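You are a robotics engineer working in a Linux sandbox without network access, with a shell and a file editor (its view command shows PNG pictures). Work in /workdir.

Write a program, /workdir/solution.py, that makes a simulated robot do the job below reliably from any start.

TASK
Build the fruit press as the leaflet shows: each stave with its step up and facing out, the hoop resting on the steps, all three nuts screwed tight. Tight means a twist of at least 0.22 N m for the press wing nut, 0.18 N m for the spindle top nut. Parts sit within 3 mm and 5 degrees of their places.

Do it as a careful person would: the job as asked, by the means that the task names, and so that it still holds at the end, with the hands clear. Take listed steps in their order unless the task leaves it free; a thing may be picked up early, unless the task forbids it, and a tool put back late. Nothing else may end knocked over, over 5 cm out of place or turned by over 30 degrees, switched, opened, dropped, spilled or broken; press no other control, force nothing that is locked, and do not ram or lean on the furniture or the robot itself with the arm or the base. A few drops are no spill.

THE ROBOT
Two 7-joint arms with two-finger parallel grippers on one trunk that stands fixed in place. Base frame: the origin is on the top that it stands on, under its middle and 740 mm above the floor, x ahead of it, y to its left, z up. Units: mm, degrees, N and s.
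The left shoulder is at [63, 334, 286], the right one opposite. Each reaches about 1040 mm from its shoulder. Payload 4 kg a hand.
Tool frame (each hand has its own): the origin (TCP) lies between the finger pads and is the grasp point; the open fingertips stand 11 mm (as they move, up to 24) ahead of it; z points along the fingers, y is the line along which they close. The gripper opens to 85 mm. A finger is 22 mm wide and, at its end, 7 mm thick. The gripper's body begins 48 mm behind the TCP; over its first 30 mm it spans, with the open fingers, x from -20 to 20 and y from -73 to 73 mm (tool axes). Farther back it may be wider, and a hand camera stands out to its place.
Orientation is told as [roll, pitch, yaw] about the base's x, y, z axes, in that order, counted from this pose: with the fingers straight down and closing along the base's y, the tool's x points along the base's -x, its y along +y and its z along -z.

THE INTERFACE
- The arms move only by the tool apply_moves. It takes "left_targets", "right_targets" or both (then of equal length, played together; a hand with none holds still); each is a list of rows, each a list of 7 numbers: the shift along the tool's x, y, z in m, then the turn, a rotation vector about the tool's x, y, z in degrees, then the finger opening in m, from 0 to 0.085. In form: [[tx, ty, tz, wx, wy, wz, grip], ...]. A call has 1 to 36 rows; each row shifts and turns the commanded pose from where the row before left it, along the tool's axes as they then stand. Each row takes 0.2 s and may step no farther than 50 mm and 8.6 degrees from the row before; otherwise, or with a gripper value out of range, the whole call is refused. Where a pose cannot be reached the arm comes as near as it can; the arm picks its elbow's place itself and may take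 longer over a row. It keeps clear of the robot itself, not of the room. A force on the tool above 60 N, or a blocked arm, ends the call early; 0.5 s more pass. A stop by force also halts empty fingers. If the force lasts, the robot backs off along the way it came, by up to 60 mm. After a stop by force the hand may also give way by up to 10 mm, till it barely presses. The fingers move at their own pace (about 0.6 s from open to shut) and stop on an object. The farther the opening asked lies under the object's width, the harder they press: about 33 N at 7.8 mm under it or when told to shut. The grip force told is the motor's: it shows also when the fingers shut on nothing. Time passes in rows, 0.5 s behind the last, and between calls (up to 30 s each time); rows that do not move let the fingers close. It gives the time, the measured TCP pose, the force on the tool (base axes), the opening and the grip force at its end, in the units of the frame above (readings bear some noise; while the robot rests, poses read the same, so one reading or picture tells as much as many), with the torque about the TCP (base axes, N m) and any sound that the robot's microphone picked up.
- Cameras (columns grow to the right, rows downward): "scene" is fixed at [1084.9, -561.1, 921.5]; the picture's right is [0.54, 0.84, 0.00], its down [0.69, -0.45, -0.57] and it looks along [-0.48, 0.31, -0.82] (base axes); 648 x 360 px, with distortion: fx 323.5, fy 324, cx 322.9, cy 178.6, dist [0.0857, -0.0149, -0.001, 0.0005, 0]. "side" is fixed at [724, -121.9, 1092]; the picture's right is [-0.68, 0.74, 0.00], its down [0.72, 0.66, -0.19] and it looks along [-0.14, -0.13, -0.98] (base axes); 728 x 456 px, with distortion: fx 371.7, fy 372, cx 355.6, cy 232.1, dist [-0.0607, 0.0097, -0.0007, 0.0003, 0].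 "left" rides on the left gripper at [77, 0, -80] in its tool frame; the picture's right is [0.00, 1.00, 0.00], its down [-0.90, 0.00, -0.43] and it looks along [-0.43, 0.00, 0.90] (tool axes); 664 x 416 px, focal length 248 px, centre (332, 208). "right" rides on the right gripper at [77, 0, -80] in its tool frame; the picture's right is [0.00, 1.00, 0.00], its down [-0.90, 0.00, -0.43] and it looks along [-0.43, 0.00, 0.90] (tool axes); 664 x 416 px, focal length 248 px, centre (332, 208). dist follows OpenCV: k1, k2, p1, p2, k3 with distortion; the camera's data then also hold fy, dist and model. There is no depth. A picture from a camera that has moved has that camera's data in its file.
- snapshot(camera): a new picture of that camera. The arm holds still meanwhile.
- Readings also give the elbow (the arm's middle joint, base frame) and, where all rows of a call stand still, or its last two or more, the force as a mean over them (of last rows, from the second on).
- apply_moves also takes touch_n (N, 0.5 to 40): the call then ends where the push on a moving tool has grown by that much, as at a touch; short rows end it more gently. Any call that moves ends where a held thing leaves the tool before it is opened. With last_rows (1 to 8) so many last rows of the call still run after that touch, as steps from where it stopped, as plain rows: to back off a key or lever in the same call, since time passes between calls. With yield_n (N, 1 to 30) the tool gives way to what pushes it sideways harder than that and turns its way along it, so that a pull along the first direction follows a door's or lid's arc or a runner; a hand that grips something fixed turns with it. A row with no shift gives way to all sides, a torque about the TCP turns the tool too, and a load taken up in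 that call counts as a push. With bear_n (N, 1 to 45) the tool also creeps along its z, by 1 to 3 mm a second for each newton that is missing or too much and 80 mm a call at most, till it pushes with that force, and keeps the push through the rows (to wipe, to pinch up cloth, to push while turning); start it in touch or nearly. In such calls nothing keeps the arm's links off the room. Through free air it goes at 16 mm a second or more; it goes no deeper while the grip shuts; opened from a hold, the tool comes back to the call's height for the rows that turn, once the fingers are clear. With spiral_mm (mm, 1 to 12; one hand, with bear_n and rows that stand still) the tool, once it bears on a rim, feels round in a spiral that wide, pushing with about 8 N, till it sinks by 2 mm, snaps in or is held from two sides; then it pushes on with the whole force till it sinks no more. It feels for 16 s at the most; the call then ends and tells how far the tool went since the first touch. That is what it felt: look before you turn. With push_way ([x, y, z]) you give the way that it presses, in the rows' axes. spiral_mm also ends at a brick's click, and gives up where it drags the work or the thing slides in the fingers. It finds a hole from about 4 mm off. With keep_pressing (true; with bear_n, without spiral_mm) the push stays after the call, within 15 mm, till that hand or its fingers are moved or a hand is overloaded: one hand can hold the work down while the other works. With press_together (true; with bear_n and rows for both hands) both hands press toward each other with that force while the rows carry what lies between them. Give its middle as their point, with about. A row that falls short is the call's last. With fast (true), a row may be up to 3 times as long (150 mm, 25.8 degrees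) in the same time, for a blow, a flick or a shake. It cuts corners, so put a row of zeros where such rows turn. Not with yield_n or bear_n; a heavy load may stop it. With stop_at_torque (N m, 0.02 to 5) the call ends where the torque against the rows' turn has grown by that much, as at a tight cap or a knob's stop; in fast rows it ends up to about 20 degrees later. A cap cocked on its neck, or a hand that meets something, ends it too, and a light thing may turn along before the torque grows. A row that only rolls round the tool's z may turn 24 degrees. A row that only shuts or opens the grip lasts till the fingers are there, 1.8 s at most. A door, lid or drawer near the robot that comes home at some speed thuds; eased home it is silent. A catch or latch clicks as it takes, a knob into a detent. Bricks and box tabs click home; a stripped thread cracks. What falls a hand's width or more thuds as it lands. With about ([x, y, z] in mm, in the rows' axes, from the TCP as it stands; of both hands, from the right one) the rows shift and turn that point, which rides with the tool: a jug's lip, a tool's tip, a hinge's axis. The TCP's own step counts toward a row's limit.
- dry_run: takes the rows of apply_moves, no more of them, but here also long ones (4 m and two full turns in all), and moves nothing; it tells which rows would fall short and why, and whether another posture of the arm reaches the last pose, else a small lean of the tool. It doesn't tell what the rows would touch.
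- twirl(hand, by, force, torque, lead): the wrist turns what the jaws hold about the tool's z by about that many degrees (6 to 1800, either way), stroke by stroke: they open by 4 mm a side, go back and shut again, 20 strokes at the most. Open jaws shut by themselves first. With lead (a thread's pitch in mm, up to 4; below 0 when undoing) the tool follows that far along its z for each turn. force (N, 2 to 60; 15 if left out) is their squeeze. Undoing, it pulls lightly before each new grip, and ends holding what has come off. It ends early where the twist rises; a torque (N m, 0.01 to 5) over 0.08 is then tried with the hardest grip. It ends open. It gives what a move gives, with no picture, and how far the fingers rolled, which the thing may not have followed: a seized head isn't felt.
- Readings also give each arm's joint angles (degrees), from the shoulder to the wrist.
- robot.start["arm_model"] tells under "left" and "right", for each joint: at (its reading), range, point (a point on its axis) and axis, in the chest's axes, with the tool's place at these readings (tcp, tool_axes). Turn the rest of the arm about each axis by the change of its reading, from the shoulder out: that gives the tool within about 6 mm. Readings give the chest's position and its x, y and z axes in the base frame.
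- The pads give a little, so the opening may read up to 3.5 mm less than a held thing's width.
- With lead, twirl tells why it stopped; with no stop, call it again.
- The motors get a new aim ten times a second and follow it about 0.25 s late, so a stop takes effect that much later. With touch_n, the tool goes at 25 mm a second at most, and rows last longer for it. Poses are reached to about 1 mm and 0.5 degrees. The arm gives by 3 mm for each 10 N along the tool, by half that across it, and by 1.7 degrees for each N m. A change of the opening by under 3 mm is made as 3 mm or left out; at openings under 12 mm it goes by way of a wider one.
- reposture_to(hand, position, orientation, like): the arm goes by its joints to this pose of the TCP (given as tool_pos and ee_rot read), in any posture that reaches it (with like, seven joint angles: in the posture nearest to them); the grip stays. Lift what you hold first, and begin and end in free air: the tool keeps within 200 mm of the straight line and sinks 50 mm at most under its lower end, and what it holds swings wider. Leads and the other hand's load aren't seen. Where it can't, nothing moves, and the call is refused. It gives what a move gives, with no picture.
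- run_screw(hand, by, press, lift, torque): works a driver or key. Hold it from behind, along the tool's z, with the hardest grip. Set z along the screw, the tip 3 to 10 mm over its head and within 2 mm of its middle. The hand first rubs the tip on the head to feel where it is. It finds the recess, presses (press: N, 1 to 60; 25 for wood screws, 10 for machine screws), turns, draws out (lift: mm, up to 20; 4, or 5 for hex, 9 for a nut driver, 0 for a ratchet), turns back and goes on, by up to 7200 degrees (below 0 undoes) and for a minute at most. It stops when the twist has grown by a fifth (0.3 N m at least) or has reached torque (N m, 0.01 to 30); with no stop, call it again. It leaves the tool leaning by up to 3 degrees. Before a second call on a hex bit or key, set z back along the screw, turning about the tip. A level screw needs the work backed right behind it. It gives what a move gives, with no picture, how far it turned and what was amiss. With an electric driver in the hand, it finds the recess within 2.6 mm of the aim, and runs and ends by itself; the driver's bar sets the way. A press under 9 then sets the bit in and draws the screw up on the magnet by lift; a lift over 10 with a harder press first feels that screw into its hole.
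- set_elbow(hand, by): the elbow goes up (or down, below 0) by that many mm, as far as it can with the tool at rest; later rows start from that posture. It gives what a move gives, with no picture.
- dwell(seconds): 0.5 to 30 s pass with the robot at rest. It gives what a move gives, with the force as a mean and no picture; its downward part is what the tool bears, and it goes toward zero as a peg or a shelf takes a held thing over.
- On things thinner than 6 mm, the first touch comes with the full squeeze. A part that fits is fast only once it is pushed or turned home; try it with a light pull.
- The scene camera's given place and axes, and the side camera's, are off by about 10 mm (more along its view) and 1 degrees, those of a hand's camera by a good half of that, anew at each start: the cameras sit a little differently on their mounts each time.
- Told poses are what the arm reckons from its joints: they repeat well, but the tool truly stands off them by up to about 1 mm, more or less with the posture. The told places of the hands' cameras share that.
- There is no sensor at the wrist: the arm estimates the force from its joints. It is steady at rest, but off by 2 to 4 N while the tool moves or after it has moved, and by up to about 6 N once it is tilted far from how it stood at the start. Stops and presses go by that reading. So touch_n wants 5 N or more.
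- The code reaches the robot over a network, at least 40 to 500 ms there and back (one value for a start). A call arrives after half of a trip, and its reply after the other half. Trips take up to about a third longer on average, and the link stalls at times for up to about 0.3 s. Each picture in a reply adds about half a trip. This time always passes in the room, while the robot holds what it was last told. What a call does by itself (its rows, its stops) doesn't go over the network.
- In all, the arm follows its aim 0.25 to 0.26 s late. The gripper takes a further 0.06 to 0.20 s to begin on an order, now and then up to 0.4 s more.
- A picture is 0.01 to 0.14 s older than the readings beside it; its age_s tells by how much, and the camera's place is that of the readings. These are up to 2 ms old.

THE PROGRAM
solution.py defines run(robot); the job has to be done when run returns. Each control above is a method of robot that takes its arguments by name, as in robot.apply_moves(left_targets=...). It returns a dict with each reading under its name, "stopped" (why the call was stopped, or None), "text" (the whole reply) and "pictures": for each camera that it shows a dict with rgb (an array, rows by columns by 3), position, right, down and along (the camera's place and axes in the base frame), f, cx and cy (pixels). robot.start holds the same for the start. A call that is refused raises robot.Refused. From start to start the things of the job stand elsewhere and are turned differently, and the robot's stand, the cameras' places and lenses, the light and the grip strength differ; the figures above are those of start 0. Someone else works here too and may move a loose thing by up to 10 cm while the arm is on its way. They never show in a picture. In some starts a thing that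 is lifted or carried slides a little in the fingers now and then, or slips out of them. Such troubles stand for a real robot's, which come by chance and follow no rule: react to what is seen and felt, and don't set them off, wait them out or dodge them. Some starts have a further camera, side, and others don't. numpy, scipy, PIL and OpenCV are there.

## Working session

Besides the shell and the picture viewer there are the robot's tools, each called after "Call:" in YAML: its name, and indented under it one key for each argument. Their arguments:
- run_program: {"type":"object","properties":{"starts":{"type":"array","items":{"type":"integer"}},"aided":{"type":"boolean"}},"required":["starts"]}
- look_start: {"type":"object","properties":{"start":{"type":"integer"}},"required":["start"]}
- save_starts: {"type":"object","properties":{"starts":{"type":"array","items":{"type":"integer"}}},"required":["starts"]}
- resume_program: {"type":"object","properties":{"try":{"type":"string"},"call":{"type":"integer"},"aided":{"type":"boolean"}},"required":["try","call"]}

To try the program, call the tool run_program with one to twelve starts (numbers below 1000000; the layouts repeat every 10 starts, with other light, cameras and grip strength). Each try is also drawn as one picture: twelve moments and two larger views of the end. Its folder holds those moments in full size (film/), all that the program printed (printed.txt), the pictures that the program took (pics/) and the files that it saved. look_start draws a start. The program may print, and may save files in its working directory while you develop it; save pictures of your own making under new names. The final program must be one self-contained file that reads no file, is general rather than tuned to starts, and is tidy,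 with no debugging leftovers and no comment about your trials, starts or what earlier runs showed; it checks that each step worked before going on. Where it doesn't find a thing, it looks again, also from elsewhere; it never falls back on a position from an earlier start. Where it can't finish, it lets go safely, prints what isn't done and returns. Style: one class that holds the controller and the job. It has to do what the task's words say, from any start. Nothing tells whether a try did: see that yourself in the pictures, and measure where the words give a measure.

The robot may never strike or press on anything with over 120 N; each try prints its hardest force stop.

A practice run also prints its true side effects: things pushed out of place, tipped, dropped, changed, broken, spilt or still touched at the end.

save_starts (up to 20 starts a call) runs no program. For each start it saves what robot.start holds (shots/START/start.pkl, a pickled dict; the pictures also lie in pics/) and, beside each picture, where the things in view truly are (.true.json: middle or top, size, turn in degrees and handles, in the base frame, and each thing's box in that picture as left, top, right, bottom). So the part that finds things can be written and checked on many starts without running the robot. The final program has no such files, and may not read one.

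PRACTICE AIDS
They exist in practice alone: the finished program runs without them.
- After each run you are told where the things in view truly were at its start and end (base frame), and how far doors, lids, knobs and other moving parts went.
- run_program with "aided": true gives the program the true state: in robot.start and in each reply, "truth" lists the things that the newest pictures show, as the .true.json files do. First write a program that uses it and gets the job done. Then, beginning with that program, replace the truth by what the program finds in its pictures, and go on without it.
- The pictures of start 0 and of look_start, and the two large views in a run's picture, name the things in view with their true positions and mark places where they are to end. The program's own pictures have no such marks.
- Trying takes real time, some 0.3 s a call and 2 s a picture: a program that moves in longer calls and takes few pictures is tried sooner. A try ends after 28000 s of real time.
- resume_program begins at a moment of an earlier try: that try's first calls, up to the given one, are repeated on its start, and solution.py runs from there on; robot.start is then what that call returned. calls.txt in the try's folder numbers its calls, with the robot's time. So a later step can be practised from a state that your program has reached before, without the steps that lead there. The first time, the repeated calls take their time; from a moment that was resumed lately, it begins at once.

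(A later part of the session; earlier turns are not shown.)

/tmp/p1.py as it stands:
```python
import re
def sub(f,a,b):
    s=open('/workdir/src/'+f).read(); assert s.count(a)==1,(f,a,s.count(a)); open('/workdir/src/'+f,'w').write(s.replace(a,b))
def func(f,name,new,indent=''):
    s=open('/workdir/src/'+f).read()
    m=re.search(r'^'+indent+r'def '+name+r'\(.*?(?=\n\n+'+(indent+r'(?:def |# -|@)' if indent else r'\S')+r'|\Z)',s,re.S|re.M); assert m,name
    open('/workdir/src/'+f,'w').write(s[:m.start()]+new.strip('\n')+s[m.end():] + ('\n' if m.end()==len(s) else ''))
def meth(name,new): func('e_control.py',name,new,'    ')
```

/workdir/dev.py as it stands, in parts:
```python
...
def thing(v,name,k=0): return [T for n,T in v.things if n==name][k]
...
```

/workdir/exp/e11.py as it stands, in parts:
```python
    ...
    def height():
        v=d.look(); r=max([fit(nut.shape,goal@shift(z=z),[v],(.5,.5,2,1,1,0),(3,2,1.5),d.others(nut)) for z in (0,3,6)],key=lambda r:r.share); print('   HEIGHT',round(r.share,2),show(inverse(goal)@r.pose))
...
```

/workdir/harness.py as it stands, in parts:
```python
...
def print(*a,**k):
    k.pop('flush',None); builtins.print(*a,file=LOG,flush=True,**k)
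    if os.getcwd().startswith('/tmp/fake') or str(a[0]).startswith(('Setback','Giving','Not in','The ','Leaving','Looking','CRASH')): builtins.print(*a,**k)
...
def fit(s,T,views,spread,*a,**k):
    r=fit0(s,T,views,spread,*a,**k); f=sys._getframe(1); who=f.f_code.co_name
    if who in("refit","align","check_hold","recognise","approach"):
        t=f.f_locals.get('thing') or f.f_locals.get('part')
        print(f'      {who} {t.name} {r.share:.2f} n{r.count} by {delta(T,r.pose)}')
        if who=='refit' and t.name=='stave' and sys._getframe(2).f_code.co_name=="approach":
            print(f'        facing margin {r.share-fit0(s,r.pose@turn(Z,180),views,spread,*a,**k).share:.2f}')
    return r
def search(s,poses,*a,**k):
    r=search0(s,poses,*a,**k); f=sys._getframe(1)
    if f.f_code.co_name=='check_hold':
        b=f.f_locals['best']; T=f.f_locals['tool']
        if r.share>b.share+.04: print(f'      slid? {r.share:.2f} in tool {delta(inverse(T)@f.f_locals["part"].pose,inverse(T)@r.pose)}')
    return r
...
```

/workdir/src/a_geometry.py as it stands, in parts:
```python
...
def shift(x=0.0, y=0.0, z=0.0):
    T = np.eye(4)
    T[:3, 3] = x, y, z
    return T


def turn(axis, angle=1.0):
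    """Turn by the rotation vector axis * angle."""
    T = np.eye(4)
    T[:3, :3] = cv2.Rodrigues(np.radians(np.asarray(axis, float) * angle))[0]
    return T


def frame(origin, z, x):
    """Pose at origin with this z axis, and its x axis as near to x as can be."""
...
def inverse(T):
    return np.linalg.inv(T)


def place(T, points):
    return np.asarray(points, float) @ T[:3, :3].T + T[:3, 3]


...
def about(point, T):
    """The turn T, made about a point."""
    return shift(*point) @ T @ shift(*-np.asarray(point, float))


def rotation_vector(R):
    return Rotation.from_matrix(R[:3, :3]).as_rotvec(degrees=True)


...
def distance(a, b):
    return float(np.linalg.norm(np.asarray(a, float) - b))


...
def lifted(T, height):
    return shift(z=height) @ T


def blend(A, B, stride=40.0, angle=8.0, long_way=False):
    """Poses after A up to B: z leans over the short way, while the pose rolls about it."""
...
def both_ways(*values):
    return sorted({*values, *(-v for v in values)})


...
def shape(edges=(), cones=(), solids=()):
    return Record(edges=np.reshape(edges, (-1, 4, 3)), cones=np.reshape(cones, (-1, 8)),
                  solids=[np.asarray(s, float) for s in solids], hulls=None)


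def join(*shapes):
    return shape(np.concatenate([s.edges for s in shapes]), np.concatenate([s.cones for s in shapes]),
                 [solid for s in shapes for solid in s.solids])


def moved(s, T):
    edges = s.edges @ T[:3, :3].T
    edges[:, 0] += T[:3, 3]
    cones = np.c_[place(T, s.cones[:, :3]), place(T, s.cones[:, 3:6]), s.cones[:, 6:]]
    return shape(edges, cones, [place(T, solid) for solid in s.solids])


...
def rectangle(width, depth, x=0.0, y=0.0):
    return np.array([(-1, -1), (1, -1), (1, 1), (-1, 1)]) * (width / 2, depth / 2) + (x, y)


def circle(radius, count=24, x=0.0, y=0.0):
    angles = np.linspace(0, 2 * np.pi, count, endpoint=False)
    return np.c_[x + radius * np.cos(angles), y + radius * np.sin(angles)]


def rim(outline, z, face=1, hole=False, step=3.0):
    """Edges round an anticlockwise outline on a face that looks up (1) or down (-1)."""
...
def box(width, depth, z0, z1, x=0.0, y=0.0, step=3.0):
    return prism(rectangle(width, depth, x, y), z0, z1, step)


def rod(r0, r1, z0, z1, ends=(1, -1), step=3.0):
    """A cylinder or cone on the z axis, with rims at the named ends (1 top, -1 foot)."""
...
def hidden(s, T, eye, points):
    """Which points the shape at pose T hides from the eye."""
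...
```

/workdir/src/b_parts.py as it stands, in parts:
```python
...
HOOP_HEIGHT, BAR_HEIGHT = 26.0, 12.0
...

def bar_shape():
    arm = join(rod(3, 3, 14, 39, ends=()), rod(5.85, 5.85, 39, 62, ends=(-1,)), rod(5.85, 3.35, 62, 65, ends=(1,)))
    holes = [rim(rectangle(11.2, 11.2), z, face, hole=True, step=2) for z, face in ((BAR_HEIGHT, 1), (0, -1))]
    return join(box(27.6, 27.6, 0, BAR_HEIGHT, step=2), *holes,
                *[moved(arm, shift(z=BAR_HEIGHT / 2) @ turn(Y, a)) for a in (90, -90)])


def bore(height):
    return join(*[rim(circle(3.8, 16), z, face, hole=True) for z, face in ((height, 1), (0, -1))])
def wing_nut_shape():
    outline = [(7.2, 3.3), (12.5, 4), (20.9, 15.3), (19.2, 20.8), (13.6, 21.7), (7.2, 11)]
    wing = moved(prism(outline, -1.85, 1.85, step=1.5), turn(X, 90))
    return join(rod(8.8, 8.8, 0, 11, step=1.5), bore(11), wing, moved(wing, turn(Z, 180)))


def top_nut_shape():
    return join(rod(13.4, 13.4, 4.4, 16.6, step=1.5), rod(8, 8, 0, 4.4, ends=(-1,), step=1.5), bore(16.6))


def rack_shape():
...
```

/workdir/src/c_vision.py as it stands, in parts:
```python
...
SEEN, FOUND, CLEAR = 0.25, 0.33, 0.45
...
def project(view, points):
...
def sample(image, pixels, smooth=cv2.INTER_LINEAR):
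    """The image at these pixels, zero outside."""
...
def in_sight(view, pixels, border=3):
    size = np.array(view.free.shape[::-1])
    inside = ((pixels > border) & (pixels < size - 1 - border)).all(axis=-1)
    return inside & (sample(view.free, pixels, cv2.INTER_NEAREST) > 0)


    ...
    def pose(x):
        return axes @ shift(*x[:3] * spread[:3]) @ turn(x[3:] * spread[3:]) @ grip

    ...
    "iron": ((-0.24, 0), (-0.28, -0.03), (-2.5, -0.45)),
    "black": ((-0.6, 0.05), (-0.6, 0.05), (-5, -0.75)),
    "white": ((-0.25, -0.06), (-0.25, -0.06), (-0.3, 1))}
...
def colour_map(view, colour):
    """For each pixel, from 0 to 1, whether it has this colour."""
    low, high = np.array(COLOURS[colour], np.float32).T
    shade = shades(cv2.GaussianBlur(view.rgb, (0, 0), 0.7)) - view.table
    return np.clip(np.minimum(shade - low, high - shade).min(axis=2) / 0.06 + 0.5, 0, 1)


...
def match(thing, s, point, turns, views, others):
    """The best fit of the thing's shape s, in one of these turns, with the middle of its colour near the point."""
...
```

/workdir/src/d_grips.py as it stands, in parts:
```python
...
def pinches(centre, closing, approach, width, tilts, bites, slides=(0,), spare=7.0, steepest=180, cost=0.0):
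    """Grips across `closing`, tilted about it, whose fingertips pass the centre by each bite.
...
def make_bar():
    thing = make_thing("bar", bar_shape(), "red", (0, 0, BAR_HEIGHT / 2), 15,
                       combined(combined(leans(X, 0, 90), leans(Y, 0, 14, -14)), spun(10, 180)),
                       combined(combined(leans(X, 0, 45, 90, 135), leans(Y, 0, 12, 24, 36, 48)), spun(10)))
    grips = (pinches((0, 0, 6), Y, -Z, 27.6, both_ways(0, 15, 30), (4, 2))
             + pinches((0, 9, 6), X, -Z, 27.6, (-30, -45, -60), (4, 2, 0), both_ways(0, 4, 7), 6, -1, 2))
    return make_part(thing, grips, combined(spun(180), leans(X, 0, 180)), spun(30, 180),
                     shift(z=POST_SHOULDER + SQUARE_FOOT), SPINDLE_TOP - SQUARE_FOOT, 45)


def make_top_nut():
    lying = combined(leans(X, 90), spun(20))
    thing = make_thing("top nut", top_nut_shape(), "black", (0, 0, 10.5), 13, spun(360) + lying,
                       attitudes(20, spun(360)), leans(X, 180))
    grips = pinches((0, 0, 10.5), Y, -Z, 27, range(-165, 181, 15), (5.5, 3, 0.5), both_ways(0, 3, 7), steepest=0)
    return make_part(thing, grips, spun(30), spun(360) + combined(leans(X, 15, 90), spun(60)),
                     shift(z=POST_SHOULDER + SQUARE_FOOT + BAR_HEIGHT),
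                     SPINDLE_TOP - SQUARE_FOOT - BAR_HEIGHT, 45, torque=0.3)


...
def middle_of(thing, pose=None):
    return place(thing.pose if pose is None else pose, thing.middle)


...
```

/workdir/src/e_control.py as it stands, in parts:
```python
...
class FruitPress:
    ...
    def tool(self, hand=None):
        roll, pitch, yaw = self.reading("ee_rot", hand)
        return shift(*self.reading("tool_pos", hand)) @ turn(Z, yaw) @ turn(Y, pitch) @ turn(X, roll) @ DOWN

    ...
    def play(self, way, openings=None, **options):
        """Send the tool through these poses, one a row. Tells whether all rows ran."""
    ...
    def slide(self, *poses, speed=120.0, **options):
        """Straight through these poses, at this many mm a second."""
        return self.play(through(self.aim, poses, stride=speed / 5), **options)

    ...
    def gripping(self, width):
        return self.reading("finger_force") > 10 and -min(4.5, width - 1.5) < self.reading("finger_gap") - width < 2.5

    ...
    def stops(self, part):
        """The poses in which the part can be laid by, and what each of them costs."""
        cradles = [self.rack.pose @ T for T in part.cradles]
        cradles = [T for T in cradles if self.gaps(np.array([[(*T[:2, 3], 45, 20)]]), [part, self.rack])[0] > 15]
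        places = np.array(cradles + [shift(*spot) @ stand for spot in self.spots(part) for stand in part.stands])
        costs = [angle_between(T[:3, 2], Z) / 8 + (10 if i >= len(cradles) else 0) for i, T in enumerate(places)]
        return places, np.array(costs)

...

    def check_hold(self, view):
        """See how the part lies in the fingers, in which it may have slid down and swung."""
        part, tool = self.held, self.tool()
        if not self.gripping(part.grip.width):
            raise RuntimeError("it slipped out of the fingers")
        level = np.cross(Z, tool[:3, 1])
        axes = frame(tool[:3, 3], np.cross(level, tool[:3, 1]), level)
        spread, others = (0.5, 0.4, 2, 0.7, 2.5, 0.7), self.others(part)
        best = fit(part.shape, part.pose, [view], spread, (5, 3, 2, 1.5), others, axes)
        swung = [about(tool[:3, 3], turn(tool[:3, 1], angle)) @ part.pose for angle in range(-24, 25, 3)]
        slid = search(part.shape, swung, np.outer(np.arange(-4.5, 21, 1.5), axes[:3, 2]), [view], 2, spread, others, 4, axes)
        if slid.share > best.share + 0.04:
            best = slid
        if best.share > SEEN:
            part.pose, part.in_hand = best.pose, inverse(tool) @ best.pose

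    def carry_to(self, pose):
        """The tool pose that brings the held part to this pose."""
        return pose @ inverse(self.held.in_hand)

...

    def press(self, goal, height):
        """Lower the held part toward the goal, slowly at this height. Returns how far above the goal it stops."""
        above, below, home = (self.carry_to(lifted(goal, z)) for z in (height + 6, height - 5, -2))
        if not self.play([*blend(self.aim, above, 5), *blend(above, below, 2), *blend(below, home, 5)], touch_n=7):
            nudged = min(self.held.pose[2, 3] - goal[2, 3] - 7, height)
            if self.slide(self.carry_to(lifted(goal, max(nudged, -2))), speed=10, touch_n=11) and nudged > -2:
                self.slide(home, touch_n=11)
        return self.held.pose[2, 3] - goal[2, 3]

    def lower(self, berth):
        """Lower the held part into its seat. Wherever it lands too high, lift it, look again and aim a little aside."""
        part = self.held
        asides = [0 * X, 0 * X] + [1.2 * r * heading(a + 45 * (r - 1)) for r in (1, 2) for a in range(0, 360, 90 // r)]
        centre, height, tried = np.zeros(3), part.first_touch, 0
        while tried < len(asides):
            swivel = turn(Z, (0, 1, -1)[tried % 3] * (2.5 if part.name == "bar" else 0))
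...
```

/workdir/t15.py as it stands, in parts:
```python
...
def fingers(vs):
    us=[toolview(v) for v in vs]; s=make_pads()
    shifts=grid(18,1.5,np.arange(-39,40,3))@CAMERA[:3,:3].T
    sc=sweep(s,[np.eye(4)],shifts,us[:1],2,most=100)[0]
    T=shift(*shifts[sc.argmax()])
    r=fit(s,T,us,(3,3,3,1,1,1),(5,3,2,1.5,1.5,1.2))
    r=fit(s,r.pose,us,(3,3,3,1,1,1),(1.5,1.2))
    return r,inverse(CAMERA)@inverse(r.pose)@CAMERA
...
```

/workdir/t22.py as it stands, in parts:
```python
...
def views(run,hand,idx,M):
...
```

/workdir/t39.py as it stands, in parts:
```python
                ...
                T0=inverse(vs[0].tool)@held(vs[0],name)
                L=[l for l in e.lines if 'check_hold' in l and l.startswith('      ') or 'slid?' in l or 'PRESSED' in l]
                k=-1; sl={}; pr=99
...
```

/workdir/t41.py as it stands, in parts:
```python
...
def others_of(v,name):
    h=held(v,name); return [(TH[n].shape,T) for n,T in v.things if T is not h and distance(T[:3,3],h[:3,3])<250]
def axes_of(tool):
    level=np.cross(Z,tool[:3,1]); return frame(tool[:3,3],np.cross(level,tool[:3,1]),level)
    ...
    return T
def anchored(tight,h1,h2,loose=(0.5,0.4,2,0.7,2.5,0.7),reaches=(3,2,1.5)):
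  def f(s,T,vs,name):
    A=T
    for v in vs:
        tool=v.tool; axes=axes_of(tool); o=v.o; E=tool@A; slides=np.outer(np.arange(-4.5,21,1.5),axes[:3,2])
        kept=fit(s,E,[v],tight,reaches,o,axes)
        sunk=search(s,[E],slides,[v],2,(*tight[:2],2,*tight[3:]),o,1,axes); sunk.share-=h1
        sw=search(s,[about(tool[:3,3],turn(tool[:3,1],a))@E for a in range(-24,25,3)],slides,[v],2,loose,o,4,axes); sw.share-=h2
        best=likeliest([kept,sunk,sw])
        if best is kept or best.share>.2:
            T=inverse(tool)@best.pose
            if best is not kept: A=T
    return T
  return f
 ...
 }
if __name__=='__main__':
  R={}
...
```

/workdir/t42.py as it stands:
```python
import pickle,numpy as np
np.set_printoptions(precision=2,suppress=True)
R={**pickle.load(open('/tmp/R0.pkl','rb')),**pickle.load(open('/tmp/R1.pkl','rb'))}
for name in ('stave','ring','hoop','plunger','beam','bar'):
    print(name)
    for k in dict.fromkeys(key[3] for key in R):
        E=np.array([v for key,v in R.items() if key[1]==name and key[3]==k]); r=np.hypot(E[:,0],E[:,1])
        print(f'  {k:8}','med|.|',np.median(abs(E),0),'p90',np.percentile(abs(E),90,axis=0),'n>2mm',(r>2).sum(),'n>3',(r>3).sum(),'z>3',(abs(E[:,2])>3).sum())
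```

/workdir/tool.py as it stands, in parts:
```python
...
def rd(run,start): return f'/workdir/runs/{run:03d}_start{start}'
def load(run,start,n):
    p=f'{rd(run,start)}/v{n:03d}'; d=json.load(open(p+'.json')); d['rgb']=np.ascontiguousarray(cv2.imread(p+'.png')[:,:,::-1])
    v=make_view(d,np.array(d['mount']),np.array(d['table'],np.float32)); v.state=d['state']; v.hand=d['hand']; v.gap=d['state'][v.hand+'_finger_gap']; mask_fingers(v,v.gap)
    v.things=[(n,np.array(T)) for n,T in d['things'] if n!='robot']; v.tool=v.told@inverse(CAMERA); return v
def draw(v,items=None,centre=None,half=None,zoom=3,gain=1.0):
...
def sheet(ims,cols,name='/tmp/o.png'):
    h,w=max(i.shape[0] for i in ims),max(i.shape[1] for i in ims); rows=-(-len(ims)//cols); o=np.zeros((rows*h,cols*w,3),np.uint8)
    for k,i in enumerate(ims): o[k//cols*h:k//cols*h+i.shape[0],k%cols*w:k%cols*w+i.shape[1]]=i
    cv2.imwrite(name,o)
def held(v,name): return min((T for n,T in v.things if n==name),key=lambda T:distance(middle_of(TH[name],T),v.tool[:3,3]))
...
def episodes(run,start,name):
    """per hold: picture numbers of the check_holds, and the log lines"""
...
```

```bash
cd /workdir && export OMP_NUM_THREADS=1 && python - <<'E'
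exec(open('/tmp/p1.py').read())
func('b_parts.py','bar_shape','''
def bar_shape():
    arm = join(rod(3, 3, 14, 36, ends=()), rod(3.4, 6, 36, 39, ends=(-1,)), rod(6, 6, 39, 62, ends=()),
               rod(6, 3.35, 62, 65, ends=(1,)))
    holes = [rim(rectangle(10.6, 10.6), z, face, hole=True, step=2) for z, face in ((BAR_HEIGHT, 1), (0, -1))]
    return join(box(26.8, 26.8, 0.6, BAR_HEIGHT - 0.6, step=2), *holes,
                *[moved(arm, shift(z=BAR_HEIGHT / 2) @ turn(Y, a)) for a in (90, -90)])
''')
func('b_parts.py','bore','''
def bore(radius, height):
    return join(*[rim(circle(radius, 16), z, face, hole=True) for z, face in ((height, 1), (0, -1))])
''')
sub('b_parts.py','bore(11)','bore(3.8, 11)')
func('b_parts.py','top_nut_shape','''
def top_nut_shape():
    return join(rod(13.4, 13.4, 6, 16.3, step=1.5), rod(9, 9, 0, 6, ends=(-1,), step=1.5), bore(4.3, 16.3))
''')
sub('d_grips.py','"black", (0, 0, 10.5), 13','"black", (0, 0, 11), 13')
sub('d_grips.py','pinches((0, 0, 10.5), Y, -Z, 27, range(-165, 181, 15), (5.5, 3, 0.5)','pinches((0, 0, 11), Y, -Z, 27, range(-165, 181, 15), (6, 3.5, 1)')
s=open('t41.py').read()
s=s.replace("def anchored(tight,h1,h2,","def anchored(tight,h1,h2,free=False,").replace("if best is not kept: A=T","if free or best is not kept: A=T")
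i=s.index("V={"); j=s.index("if __name__")
s=s[:i]+'''V={'cur':cur,
 'b1':anchored((.5,.4,1,.6,.15,.5),.05,.15,False,reaches=(5,3,2,1.5)),
 'b2':anchored((.5,.4,1,.6,.15,.5),.05,.15,True,reaches=(5,3,2,1.5)),
 'b3':anchored((.5,.4,1,.6,.1,.5),.05,.13,True),
 }
'''+s[j:]
open('t41.py','w').write(s)
E
time (python t41.py 0 & python t41.py 1; wait); python t42.py
```

```text
stave
  cur      med|.| [0.5  0.34 0.44 0.26] p90 [1.39 0.95 0.91 0.74] n>2mm 14 n>3 7 z>3 1
  b1       med|.| [0.62 0.37 0.28 0.4 ] p90 [1.49 0.88 0.75 1.09] n>2mm 12 n>3 1 z>3 1
  b2       med|.| [0.55 0.36 0.38 0.38] p90 [1.41 0.9  0.86 1.06] n>2mm 11 n>3 1 z>3 1
  b3       med|.| [0.57 0.35 0.39 0.41] p90 [1.55 0.89 0.83 1.06] n>2mm 11 n>3 1 z>3 1
ring
  cur      med|.| [0.58 0.34 0.55 0.18] p90 [2.07 1.21 1.76 5.42] n>2mm 2 n>3 2 z>3 2
  b1       med|.| [0.61 0.46 0.5  0.16] p90 [2.1  1.04 1.93 5.56] n>2mm 2 n>3 2 z>3 1
  b2       med|.| [0.61 0.38 0.55 0.15] p90 [2.08 1.16 1.88 5.48] n>2mm 2 n>3 2 z>3 2
  b3       med|.| [0.63 0.43 0.5  0.15] p90 [2.09 1.08 1.91 5.53] n>2mm 2 n>3 2 z>3 1
hoop
  cur      med|.| [0.54 0.57 1.47 0.28] p90 [1.53 1.02 2.65 0.51] n>2mm 1 n>3 0 z>3 1
  b1       med|.| [0.53 0.41 1.8  0.99] p90 [1.29 1.2  2.64 1.69] n>2mm 1 n>3 0 z>3 2
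  b2       med|.| [0.57 0.32 1.67 0.53] p90 [1.55 1.1  2.78 1.45] n>2mm 1 n>3 0 z>3 1
  b3       med|.| [0.59 0.33 1.59 0.59] p90 [1.59 1.35 3.09 1.47] n>2mm 2 n>3 2 z>3 2
plunger
  cur      med|.| [0.67 0.73 0.41 0.35] p90 [4.64 1.61 1.12 2.52] n>2mm 3 n>3 2 z>3 1
  b1       med|.| [0.69 0.75 0.46 0.3 ] p90 [4.56 1.63 0.95 2.51] n>2mm 3 n>3 2 z>3 1
  b2       med|.| [0.7  0.73 0.45 0.29] p90 [4.58 1.61 1.11 2.49] n>2mm 3 n>3 2 z>3 1
  b3       med|.| [0.7  0.73 0.45 0.29] p90 [4.59 1.61 1.13 2.5 ] n>2mm 3 n>3 2 z>3 1
beam
  cur      med|.| [0.6  0.29 0.66 0.28] p90 [1.4  0.91 1.04 0.44] n>2mm 1 n>3 1 z>3 0
  b1       med|.| [0.71 0.26 0.53 0.31] p90 [1.69 0.92 0.83 0.72] n>2mm 1 n>3 1 z>3 0
  b2       med|.| [0.62 0.28 0.68 0.28] p90 [1.47 0.92 1.03 0.6 ] n>2mm 1 n>3 1 z>3 0
  b3       med|.| [0.63 0.27 0.68 0.27] p90 [1.47 0.91 1.03 0.67] n>2mm 1 n>3 1 z>3 0
bar
  cur      med|.| [0.7  0.19 0.65 0.94] p90 [0.92 0.4  1.99 4.83] n>2mm 0 n>3 0 z>3 1
  b1       med|.| [0.55 0.25 0.51 0.67] p90 [0.97 0.42 2.36 5.17] n>2mm 0 n>3 0 z>3 1
  b2       med|.| [0.52 0.19 0.5  0.64] p90 [1.09 0.41 2.32 5.16] n>2mm 0 n>3 0 z>3 1
  b3       med|.| [0.66 0.19 0.55 1.07] p90 [1.06 0.41 2.32 5.17] n>2mm 0 n>3 0 z>3 1
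real	3m25.128s
user	6m33.589s
sys	0m1.587s
```

```bash
cd /workdir && export OMP_NUM_THREADS=1 && cat > t46.py <<'E'
from t41 import *
for s in range(50,60):
    for name in ('wing nut','top nut'):
        for e in episodes(22,s,name):
          for n in e.views[:2]:
            v=load(22,s,n); E=held(v,name); S=TH[name].shape; tool=v.tool; axes=axes_of(tool); o=others_of(v,name); slides=np.outer(np.arange(-4.5,21,1.5),axes[:3,2])
            tight=(.5,.4,1,.6,.15,.5)
            kept=fit(S,E,[v],tight,(5,3,2,1.5),o,axes)
            sunk=search(S,[E],slides,[v],2,tight,o,1,axes)
            sw=search(S,[about(tool[:3,3],turn(tool[:3,1],a))@E for a in range(-24,25,3)],slides,[v],2,(0.5,0.4,2,0.7,2.5,0.7),o,4,axes)
            f=lambda r:f'{r.share:.2f} {(middle_of(TH[name],r.pose)-middle_of(TH[name],E))@axes[:3,:3]} {rotation_vector(inverse(axes)@r.pose@inverse(E)@axes)[1]:.0f}'
            if sw.share>kept.share+.06: print(s,name,n,'FIN' if 'final True' in e.plan else '   ',f(kept),'|',f(sunk),'|',f(sw))
E
python t46.py
```

```text
50 top nut 134     0.50 [-0.5 -0.2 -0.5] -0 | 0.58 [ 0.1 -0.2 -4.5] -0 | 0.61 [ 0.  -0.3 -4.3] -1
50 top nut 135     0.68 [-0.1  0.1 -0.2] -0 | 0.68 [-0.1  0.1 -0.2] -0 | 0.84 [-0.8  0.1  1.1] -5
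50 top nut 139 FIN 0.54 [ 0.6 -0.1  1.5] 0 | 0.53 [ 0.4 -0.1  1.8] 0 | 0.74 [ 2.3 -0.1 -0.5] 6
50 top nut 140 FIN 0.54 [-0.  -0.1 -0.1] 0 | 0.54 [-0.  -0.1 -0.1] 0 | 0.61 [ 1.2 -0.1 -1. ] 3
51 wing nut 111     0.20 [-0.   0.2 -0.1] 0 | 0.54 [-0.   0.1  2.6] -0 | 0.64 [-2.1  0.2  2.5] -4
51 wing nut 154     0.48 [0.2 0.1 1.5] 0 | 0.55 [0.  0.1 2. ] 0 | 0.70 [2.7 0.1 1.6] 6
51 wing nut 155     0.58 [-0.1  0.2 -0. ] -0 | 0.57 [-0.1  0.2 -0. ] -0 | 0.65 [-1.1  0.2  0.5] -2
51 top nut 211 FIN 0.52 [-0.1 -0.1  0.5] 0 | 0.52 [-0.  -0.1  0.5] 0 | 0.62 [ 1.4 -0.  -1.5] 5
52 wing nut 128     0.35 [-0.1 -0.1 -0.7] 0 | 0.48 [ 0.  -0.   3.3] 0 | 0.49 [4.4 0.1 4.6] 9
53 top nut 136     0.44 [ 0.2  0.2 -0.4] 0 | 0.65 [-0.1  0.5 -2.8] -0 | 0.65 [-0.1  0.5 -2.8] -0
53 top nut 141 FIN 0.55 [0.1 0.2 0.7] 0 | 0.55 [-0.1  0.2  0.9] -0 | 0.66 [ 2.2  0.4 -2. ] 7
53 top nut 142 FIN 0.55 [-0.2 -0.  -1. ] -0 | 0.55 [ 0.  -0.  -1.3] 0 | 0.75 [ 1.9  0.1 -3.9] 6
54 wing nut 112     0.56 [ 0.1 -0.5  0.9] 0 | 0.59 [-0.1 -0.6  1.1] -0 | 0.70 [ 0.9 -0.8  0.5] 2
54 wing nut 113     0.64 [-0.3  0.4 -0.8] -0 | 0.64 [ 0.   0.4 -1.1] 0 | 0.71 [ 1.1  0.2 -2.4] 2
54 wing nut 152     0.62 [-0.2  0.5 -0.9] 0 | 0.62 [-0.   0.5 -1.1] 0 | 0.68 [ 0.5  0.6 -1.3] 1
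54 wing nut 157     0.40 [ 0.8 -0.2  1.2] 0 | 0.47 [ 0.3 -0.2  3.2] -0 | 0.50 [-2.   0.1  7.1] -5
54 top nut 192 FIN 0.31 [-0.1  0.3  0. ] 0 | 0.31 [-0.1  0.3  0. ] 0 | 0.48 [ 1.7  0.  -2.5] 7
56 wing nut 128     0.54 [ 0.3 -0.4  0.7] 0 | 0.62 [-0.3 -0.5  2.8] -0 | 0.68 [ 2.2 -0.4 -5.7] 7
56 wing nut 134     0.20 [0.1 0.3 0.5] 0 | 0.38 [ 0.4 -0.3  8.5] 0 | 0.46 [-7.2  0.4 10.5] -16
56 wing nut 155     0.26 [ 0.4 -0.3  1.3] 0 | 0.34 [0.1 0.2 7.8] 0 | 0.43 [-7.5 -0.4 11.7] -16
56 wing nut 160     0.57 [-0.1  0.4  0.1] 0 | 0.57 [-0.1  0.4  0.1] 0 | 0.65 [ 0.6  0.3 -0.1] 1
56 top nut 192 FIN 0.33 [ 0.1 -0.1 -0.3] -0 | 0.33 [ 0.1 -0.1 -0.3] -0 | 0.48 [ 1.6 -0.1 -2.8] 3
57 wing nut 127     0.50 [-0.  -0.1 -0.2] -0 | 0.50 [-0.  -0.1 -0.2] -0 | 0.59 [-1.  -0.1  0.6] -3
57 wing nut 141     0.52 [0.2 0.1 0.3] 0 | 0.73 [0.  0.  2.7] -0 | 0.76 [0.1 0.1 2.2] 0
57 wing nut 146     0.27 [-0.  -0.1 -0.1] -0 | 0.26 [ 0.1 -0.   1.3] 0 | 0.39 [ 1.3 -0.9  5.3] 6
57 top nut 173     0.45 [-0.  -0.2  0.1] -0 | 0.45 [-0.  -0.2  0.1] -0 | 0.52 [-0.7 -0.1  0.6] -2
57 top nut 178 FIN 0.51 [-0.1  0.3  0.4] 0 | 0.51 [-0.1  0.3  0.4] 0 | 0.58 [ 1.1  0.1 -1.5] 4
57 top nut 179 FIN 0.45 [-0.9 -0.2 -3. ] -0 | 0.53 [-0.1 -0.3 -4.5] 0 | 0.75 [ 1.  -0.4 -5.9] 4
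58 wing nut 108     0.57 [ 0.1  0.3 -0. ] -0 | 0.57 [ 0.1  0.3 -0. ] -0 | 0.65 [ 2.6  0.3 -4.4] 5
58 wing nut 126     0.23 [ 0.2 -0.1  1. ] 0 | 0.35 [-0.1 -0.1  2.6] -0 | 0.41 [-7.6  0.3  6.4] -18
59 wing nut 100     0.71 [0.3 0.5 0.6] -0 | 0.70 [-0.1  0.5  1. ] -0 | 0.79 [-1.1  0.6  1.4] -2
```

```bash
cd /workdir && export OMP_NUM_THREADS=1 && cat > t47.py <<'E'
from t41 import *
data=[]
for run,ss in ((22,(50,51,52,53,54,56,57)),(21,(40,42,44,47,48))):
  for s in ss:
    for e in episodes(run,s,'top nut'):
      if 'final True' in e.plan:
        for n in e.views[:1]:
            v=load(run,s,n); data.append((v,held(v,'top nut')))
def mk(r=13.4,z0=6,z1=16.3,rb=4.3,ct=0,cb=0,mid=0):
    body=[rod(r,r,z0+cb,z1-ct,ends=[e for e,c in((1,ct),(-1,cb)) if not c or mid],step=1.5)]
    if ct: body.append(rod(r,r-ct,z1-ct,z1,ends=(1,),step=1.5))
    if cb: body.append(rod(r-cb,r,z0,z0+cb,ends=(-1,),step=1.5))
    return join(*body, rod(9,9,0,z0, ends=(-1,), step=1.5), bore(rb,z1))
def ev(s):
    R=[];Q=[]
    for v,T in data:
        axes=axes_of(v.tool)
        r=fit(s,T,[v],(0.7,0.4,.3,0.3,.1,0.5),(5,3,2,1.5),(),axes); Q.append([r.share,*((r.pose-T)[:3,3]@axes[:3,:3])])
        r=search(s,[about(v.tool[:3,3],turn(v.tool[:3,1],a))@T for a in range(-12,13,3)],np.outer(np.arange(-4.5,6,1.5),Z),[v],2,(0.5,0.4,2,0.7,2.5,0.7),(),4,axes)
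        R.append([r.share,*((r.pose-T)[:3,3]@axes[:3,:3]),rotation_vector(inverse(axes)@r.pose@inverse(T)@axes)[1]])
    R=np.array(R); Q=np.array(Q); return Q[:,0].mean().round(3),Q[:,1:].mean(0),R[:,0].mean().round(2),R[:,1:].mean(0),R[:,1:].std(0)
np.set_printoptions(precision=2)
for k in ({},dict(ct=.8),dict(ct=.8,mid=1),dict(ct=.5,z0=5.5),dict(r=13,z0=5.5),dict(r=13,z0=5,z1=16),dict(r=12.7,z0=5,z1=16),dict(r=13.4,ct=1,z0=5.5,z1=16),dict(r=13.4,ct=1,z0=6,z1=16.5),dict(r=13.2,ct=.6,z0=5.5,z1=16.3)):
    print(k,*ev(mk(**k)))
v,T=data[0]; ims=[draw(v,[] if i else [(mk(),T)],middle_of(TH['top nut'],T),(42,42),9,2.0) for v,T in (data[0],data[2]) for i in (0,1)]; sheet(ims,2)
E
python t47.py
```

```text
{} 0.472 [0.39 0.06 0.08] 0.61 [ 2.44  0.09 -1.02  4.97] [1.82 0.12 1.23 3.85]
{'ct': 0.8} 0.455 [0.19 0.11 0.  ] 0.55 [ 1.25  0.14 -0.78  2.24] [1.09 0.19 0.85 2.36]
{'ct': 0.8, 'mid': 1} 0.468 [ 0.1   0.14 -0.02] 0.56 [ 0.75  0.13 -0.41  1.21] [1.31 0.22 0.85 2.84]
{'ct': 0.5, 'z0': 5.5} 0.514 [0.1  0.11 0.02] 0.63 [ 1.12  0.13 -0.45  2.3 ] [1.61 0.16 0.77 3.61]
{'r': 13, 'z0': 5.5} 0.456 [0.37 0.08 0.03] 0.6 [ 2.13  0.15 -1.13  3.96] [1.3  0.17 0.7  2.95]
{'r': 13, 'z0': 5, 'z1': 16} 0.47 [ 0.12  0.08 -0.01] 0.63 [ 1.75  0.14 -1.19  3.4 ] [1.48 0.17 0.71 3.32]
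{'r': 12.7, 'z0': 5, 'z1': 16} 0.389 [0.14 0.08 0.01] 0.52 [ 2.47  0.11 -1.79  4.59] [1.26 0.19 1.12 2.53]
{'r': 13.4, 'ct': 1, 'z0': 5.5, 'z1': 16} 0.442 [-0.08  0.09 -0.05] 0.54 [ 0.88  0.13 -0.96  1.52] [1.3  0.18 0.91 2.75]
{'r': 13.4, 'ct': 1, 'z0': 6, 'z1': 16.5} 0.456 [ 0.22  0.11 -0.01] 0.52 [ 1.07  0.13 -0.67  1.95] [1.02 0.18 1.11 2.24]
{'r': 13.2, 'ct': 0.6, 'z0': 5.5, 'z1': 16.3} 0.463 [ 0.16  0.1  -0.01] 0.56 [ 1.32  0.13 -0.92  2.45] [0.97 0.21 0.93 2.19]
```

View /tmp/o.png

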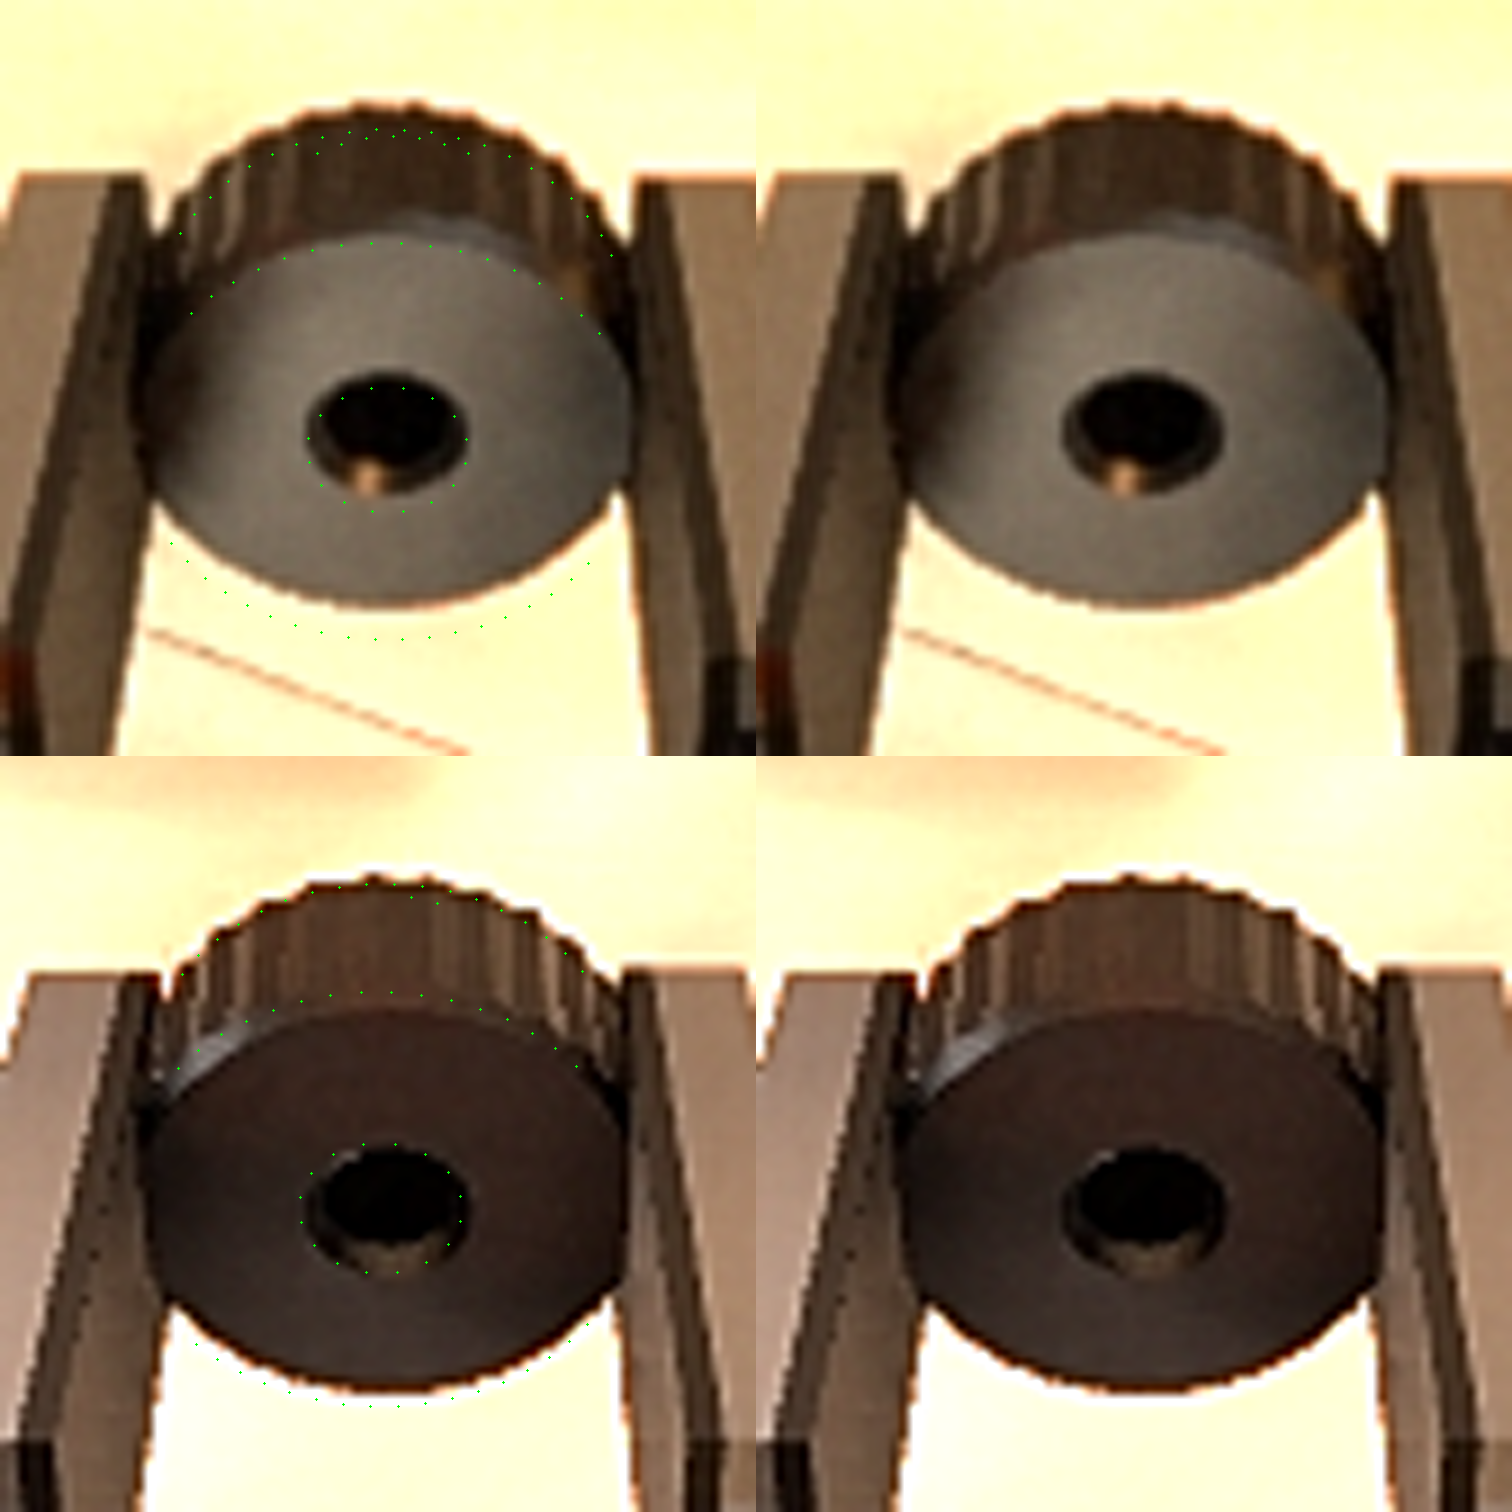

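```bash
cd /workdir && export OMP_NUM_THREADS=1 && python - <<'E'
s=open('t47.py').read(); i=s.index("for k in ({}")
s=s[:i]+'''
def tight(s): return np.mean([fit(s,T,[v],(0.7,0.4,.5,0.3,.1,0.5),(5,3,2,1.5),(),axes_of(v.tool)).share for v,T in data])
res=[]
for r,z0,ct,mid in product((13.2,13.5,13.8),(5,5.5,6),(.5,.8,1.1,1.4),(0,1)):
    k=dict(r=r,z0=z0,ct=ct,mid=mid,rb=4.2); res.append((tight(mk(**k)),k))
for t,k in sorted(res,key=lambda x:-x[0])[:7]: print(k,*ev(mk(**k)))
'''
open('t47.py','w').write(s)
E
python t47.py
```

```text
{'r': 13.8, 'z0': 6, 'ct': 1.1, 'mid': 0, 'rb': 4.2} 0.516 [-0.05  0.1  -0.01] 0.62 [ 0.43  0.14 -0.12  0.97] [1.53 0.15 0.78 3.46]
{'r': 13.8, 'z0': 5.5, 'ct': 1.1, 'mid': 0, 'rb': 4.2} 0.517 [-0.26  0.09 -0.02] 0.58 [0.08 0.13 0.13 0.38] [1.83 0.18 0.94 3.79]
{'r': 13.5, 'z0': 5.5, 'ct': 0.8, 'mid': 0, 'rb': 4.2} 0.511 [-0.02  0.11 -0.01] 0.61 [ 0.51  0.14 -0.19  1.07] [1.45 0.16 0.71 3.32]
{'r': 13.5, 'z0': 5, 'ct': 0.8, 'mid': 0, 'rb': 4.2} 0.512 [-0.21  0.1  -0.02] 0.58 [0.21 0.14 0.05 0.59] [1.74 0.18 0.89 3.66]
{'r': 13.5, 'z0': 5.5, 'ct': 0.8, 'mid': 1, 'rb': 4.2} 0.49 [-0.04  0.12 -0.01] 0.59 [0.39 0.11 0.02 0.76] [1.55 0.22 0.89 3.56]
{'r': 13.5, 'z0': 5.5, 'ct': 0.5, 'mid': 0, 'rb': 4.2} 0.497 [0.03 0.11 0.02] 0.61 [ 1.02  0.1  -0.28  2.3 ] [1.78 0.16 0.94 3.85]
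{'r': 13.2, 'z0': 5, 'ct': 0.5, 'mid': 0, 'rb': 4.2} 0.5 [ 0.01  0.1  -0.01] 0.6 [ 0.76  0.13 -0.41  1.51] [1.37 0.17 0.75 3.14]
```

```bash
cd /workdir && export OMP_NUM_THREADS=1 && python - <<'E'
exec(open('/tmp/p1.py').read())
func('b_parts.py','top_nut_shape','''
def top_nut_shape():
    return join(rod(13.6, 13.6, 5.7, 15.4, ends=(-1,), step=1.5), rod(13.6, 12.7, 15.4, 16.3, ends=(1,), step=1.5),
                rod(9, 9, 0, 5.7, ends=(-1,), step=1.5), bore(4.2, 16.3))
''')
meth('check_hold','''
    def check_hold(self, view):
        """See how the part lies in the fingers. That it slid down in them has to show clearly, that it swung more so."""
        part, tool = self.held, self.tool()
        if not self.gripping(part.grip.width):
            raise RuntimeError("it slipped out of the fingers")
        level = np.cross(Z, tool[:3, 1])
        axes, others = frame(tool[:3, 3], np.cross(level, tool[:3, 1]), level), self.others(part)
        firm, loose = (0.6, 0.4, 1, 0.6, 0.15, 0.5), (0.6, 0.4, 2, 0.7, 2.5, 0.7)
        slides = np.array([(x, 0, z) for x in both_ways(0, 1) for z in np.arange(-4.5, 21, 1.5)]) @ axes[:3, :3].T
        swings = [about(tool[:3, 3], turn(tool[:3, 1], angle)) @ part.pose for angle in range(-24, 25, 3)]
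        kept = fit(part.shape, part.pose, [view], firm, (5, 3, 2, 1.5), others, axes)
        slid = search(part.shape, [part.pose], slides, [view], 2, firm, others, 1, axes)
        swung = search(part.shape, swings, slides, [view], 2, loose, others, 4, axes)
        best = (kept, slid, swung)[np.argmax([kept.share, slid.share - 0.05, swung.share - 0.15])]
        if best.share > SEEN:
            part.pose, part.in_hand = best.pose, inverse(tool) @ best.pose
''')
meth('press','''
    def press(self, goal, height):
        """Lower the held part toward the goal, slowly at this height. Returns how far above the goal it stops."""
        def left():
            return self.held.pose[2, 3] - goal[2, 3]

        above, below, home = (self.carry_to(lifted(goal, z)) for z in (height + 6, height - 5, -2))
        if not self.play([*blend(self.aim, above, 5), *blend(above, below, 2), *blend(below, home, 5)], touch_n=7):
            stop = left()
            nudged = min(stop - 7, height)
            ran = self.slide(self.carry_to(lifted(goal, max(nudged, -2))), speed=10, touch_n=11)
            if ran and nudged > -2 and left() < stop - 2.5:
                self.slide(home, touch_n=11)
        return left()
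''')
s=open('t46.py').read()
s=s.replace("np.outer(np.arange(-4.5,21,1.5),axes[:3,2])","np.array([(x, 0, z) for x in both_ways(0, 1) for z in np.arange(-4.5, 21, 1.5)]) @ axes[:3, :3].T").replace("tight=(.5,","tight=(.6,").replace("if sw.share>kept.share+.06","if max(sunk.share-.05,sw.share-.15)>kept.share").replace("e.views[:2]","e.views[:1]")
open('t46.py','w').write(s)
E
python t46.py
```

```text
50 top nut 134     0.27 [-0.8  0.  -0.4] -0 | 0.46 [-0.7 -0.2 -4.4] -0 | 0.53 [ 0.1 -0.2 -8.4] -3
51 wing nut 111     0.21 [-0.   0.2 -0.1] -0 | 0.52 [-0.9  0.1  3.1] 0 | 0.63 [-2.5  0.2  2.5] -5
51 wing nut 154     0.49 [0.3 0.1 1.4] 0 | 0.55 [1.  0.2 1.6] 0 | 0.74 [1.6 0.1 2.2] 6
51 top nut 206     0.37 [ 0.3  0.3 -0.8] 0 | 0.45 [-0.5  0.5 -2.9] 0 | 0.44 [-0.6  0.5 -2.8] 1
52 wing nut 128     0.35 [-0.1 -0.1 -0.7] 0 | 0.51 [1.  0.1 2.8] 0 | 0.49 [1.7 0.1 3. ] 2
53 top nut 136     0.23 [-0.4 -0.1 -0.1] -0 | 0.33 [-0.1 -0.1 -4.6] -0 | 0.44 [-0.3  0.4 -6.9] 3
54 wing nut 157     0.42 [ 1.  -0.2  1. ] 0 | 0.58 [ 1.2 -0.2  1.5] 0 | 0.56 [ 0.9 -0.1  1.7] -1
54 top nut 192 FIN 0.33 [-0.3  0.3 -0.5] -0 | 0.41 [-1.2  0.4  0.1] 0 | 0.62 [-0.   0.4 -1.1] 4
55 top nut 165     0.27 [0.1 0.6 0.1] 0 | 0.43 [-0.1  0.8  4. ] -0 | 0.30 [-3.4  0.4 -5.4] -18
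56 wing nut 128     0.54 [ 0.4 -0.4  0.5] 0 | 0.59 [-1.4 -0.5  5.5] -0 | 0.71 [ 1.2 -0.6 -2.4] 6
56 wing nut 134     0.20 [0.2 0.3 0.5] 0 | 0.41 [ 1.1 -0.2  7.7] 0 | 0.46 [-6.9  0.3 10.4] -18
56 wing nut 155     0.27 [ 0.5 -0.3  1.2] 0 | 0.33 [1.1 0.2 6.2] 0 | 0.46 [-6.2 -0.4 10.4] -15
58 wing nut 126     0.25 [ 0.3 -0.1  1. ] 0 | 0.37 [ 1.  -0.2  1.6] -0 | 0.45 [-5.5  0.2  5.7] -15
59 top nut 174     0.30 [ 0.3 -0.5  0.9] 0 | 0.38 [-1.  -0.4  3. ] -0 | 0.36 [-1.4 -0.4  3.6] -9
```

```bash
cd /workdir && export OMP_NUM_THREADS=1 && python - <<'E'
exec(open('/tmp/p1.py').read())
sub('c_vision.py','"black": ((-0.6, 0.05), (-0.6, 0.05), (-5, -0.75))','"black": ((-0.22, 0.13), (-0.3, 0.08), (-5, -1.1))')
E
cat > t48.py <<'E'
from tool import *
import collections
def tint(thing,pose,views,others):
    points=np.vstack([(s+s.mean(axis=0))/2 for s in thing.shape.solids]); points=place(pose,points[np.linalg.norm(points-thing.middle,axis=1)<thing.girth+thing.slack])
    out=[]
    for v in views:
        px=project(v,points); k=in_sight(v,px)
        for s,T in others: k&=~hidden(s,T,v.pose[:3,3],points)
        out.append(sample(colour_map(v,thing.colour),px)[k].mean() if k.sum()>3 else np.nan)
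    return out
C=collections.defaultdict(list)
for run,ss in ((22,range(50,60)),(21,range(40,50))):
  for s in ss:
    L=open(rd(run,s)+'/log.txt').read().split('\n'); snaps=[]; seen=set()
    for l in L:
        m=re.search(r'snap v(\d+)',l)
        if m: snaps.append(int(m.group(1)))
        m=re.match(r'EXAMINED (.*) True (\[.*\]) rpy (\[.*\])',l)
        if m and snaps[-1] not in seen:
            seen.add(snaps[-1]); name=m.group(1); T=shift(*eval(m.group(2))); T[:3,:3]=Rotation.from_euler('xyz',eval(m.group(3)),degrees=True).as_matrix()
            vs=[load(run,s,n) for n in snaps[-2:]]; h=min((P for n,P in vs[0].things if n==name),key=lambda P:distance(P[:3,3],T[:3,3]))
            o=[(TH[n].shape,P) for n,P in vs[0].things if P is not h and distance(P[:3,3],T[:3,3])<250]
            t=tint(TH[name],T,vs,o); C[name].append((np.nanmax(t),np.nanmin(t),s,snaps[-1],T[:3,3].round().astype(int).tolist()))
for k,v in C.items():
    v.sort(); print(k,len(v),'median',np.median([x[0] for x in v]).round(2)); print('   ',[f'{a:.2f}/{b:.2f} s{s} v{n} {p}' for a,b,s,n,p in v[:(24 if k=="top nut" else 5)]])
E
python t48.py
```

```text
ring 24 median 0.52
    ['0.02/0.00 s49 v20 [365, 148, 47]', '0.04/0.00 s49 v22 [365, 148, 30]', '0.38/0.37 s58 v17 [856, -164, 8]', '0.47/0.42 s57 v11 [850, -169, 8]', '0.47/0.39 s50 v11 [828, -164, 8]']
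hoop 21 median 0.96
    ['0.85/0.77 s50 v69 [776, -316, 8]', '0.90/0.88 s56 v99 [325, 180, 41]', '0.90/0.67 s48 v69 [753, -334, 8]', '0.92/0.89 s59 v70 [616, 183, 8]', '0.92/0.77 s57 v96 [764, -322, 8]']
plunger 38 median 1.0
    ['0.85/0.44 s50 v76 [932, -268, 8]', '0.93/0.73 s50 v81 [460, 45, 0]', '0.94/0.47 s57 v108 [470, 39, 0]', '0.95/0.49 s52 v82 [973, -346, 8]', '0.96/0.96 s47 v100 [473, 41, 0]']
wing nut 182 median 0.87
    ['0.45/0.43 s58 v163 [428, -177, 5]', '0.45/0.44 s58 v161 [428, -177, 5]', '0.46/0.44 s58 v149 [428, -177, 5]', '0.47/0.43 s58 v167 [428, -177, 5]', '0.49/0.41 s58 v151 [429, -177, 5]']
bar 26 median 1.0
    ['1.00/0.78 s40 v121 [264, -335, 19]', '1.00/0.95 s59 v123 [297, -216, 8]', '1.00/0.98 s56 v179 [430, -48, 0]', '1.00/0.99 s51 v176 [380, 58, 0]', '1.00/1.00 s42 v149 [447, 53, 0]']
top nut 87 median 0.64
    ['0.01/0.00 s59 v221 [240, -156, 24]', '0.03/0.02 s59 v207 [277, -115, 23]', '0.05/0.01 s59 v169 [149, -222, 20]', '0.07/0.01 s59 v210 [274, -117, 24]', '0.08/0.08 s59 v194 [213, -185, 22]', '0.10/0.02 s59 v234 [153, -148, 22]', '0.10/0.05 s59 v178 [213, -186, 21]', '0.11/0.00 s55 v163 [219, -268, 21]', '0.11/0.04 s57 v182 [551, -183, 244]', '0.11/0.10 s59 v226 [204, -123, 21]', '0.12/0.11 s59 v189 [247, -147, 23]', '0.12/0.00 s59 v172 [157, -226, 21]', '0.14/0.11 s59 v237 [156, -152, 19]', '0.16/0.07 s43 v159 [555, -159, 243]', '0.18/0.02 s55 v169 [321, -124, 29]', '0.18/0.10 s59 v183 [249, -147, 21]', '0.19/0.19 s55 v188 [368, 1, 13]', '0.19/0.00 s59 v249 [152, -150, 22]', '0.19/0.01 s59 v186 [264, -161, 21]', '0.19/0.04 s55 v180 [354, 74, 12]', '0.19/0.10 s55 v175 [308, 38, 13]', '0.21/0.00 s59 v202 [155, -149, 20]', '0.23/0.01 s47 v162 [470, 41, 0]', '0.23/0.06 s59 v199 [161, -139, 21]']
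stave 6 median nan
    ['1.00/0.62 s49 v111 [466, -51, 0]', '1.00/0.97 s49 v106 [467, -52, 7]', 'nan/nan s54 v67 [429, -210, 6]', '0.99/0.82 s54 v72 [449, 50, 0]', '1.00/0.91 s58 v51 [265, -260, 8]']/workdir/t48.py:23: RuntimeWarning: All-NaN axis encountered
  t=tint(TH[name],T,vs,o); C[name].append((np.nanmax(t),np.nanmin(t),s,snaps[-1],T[:3,3].round().astype(int).tolist()))
```

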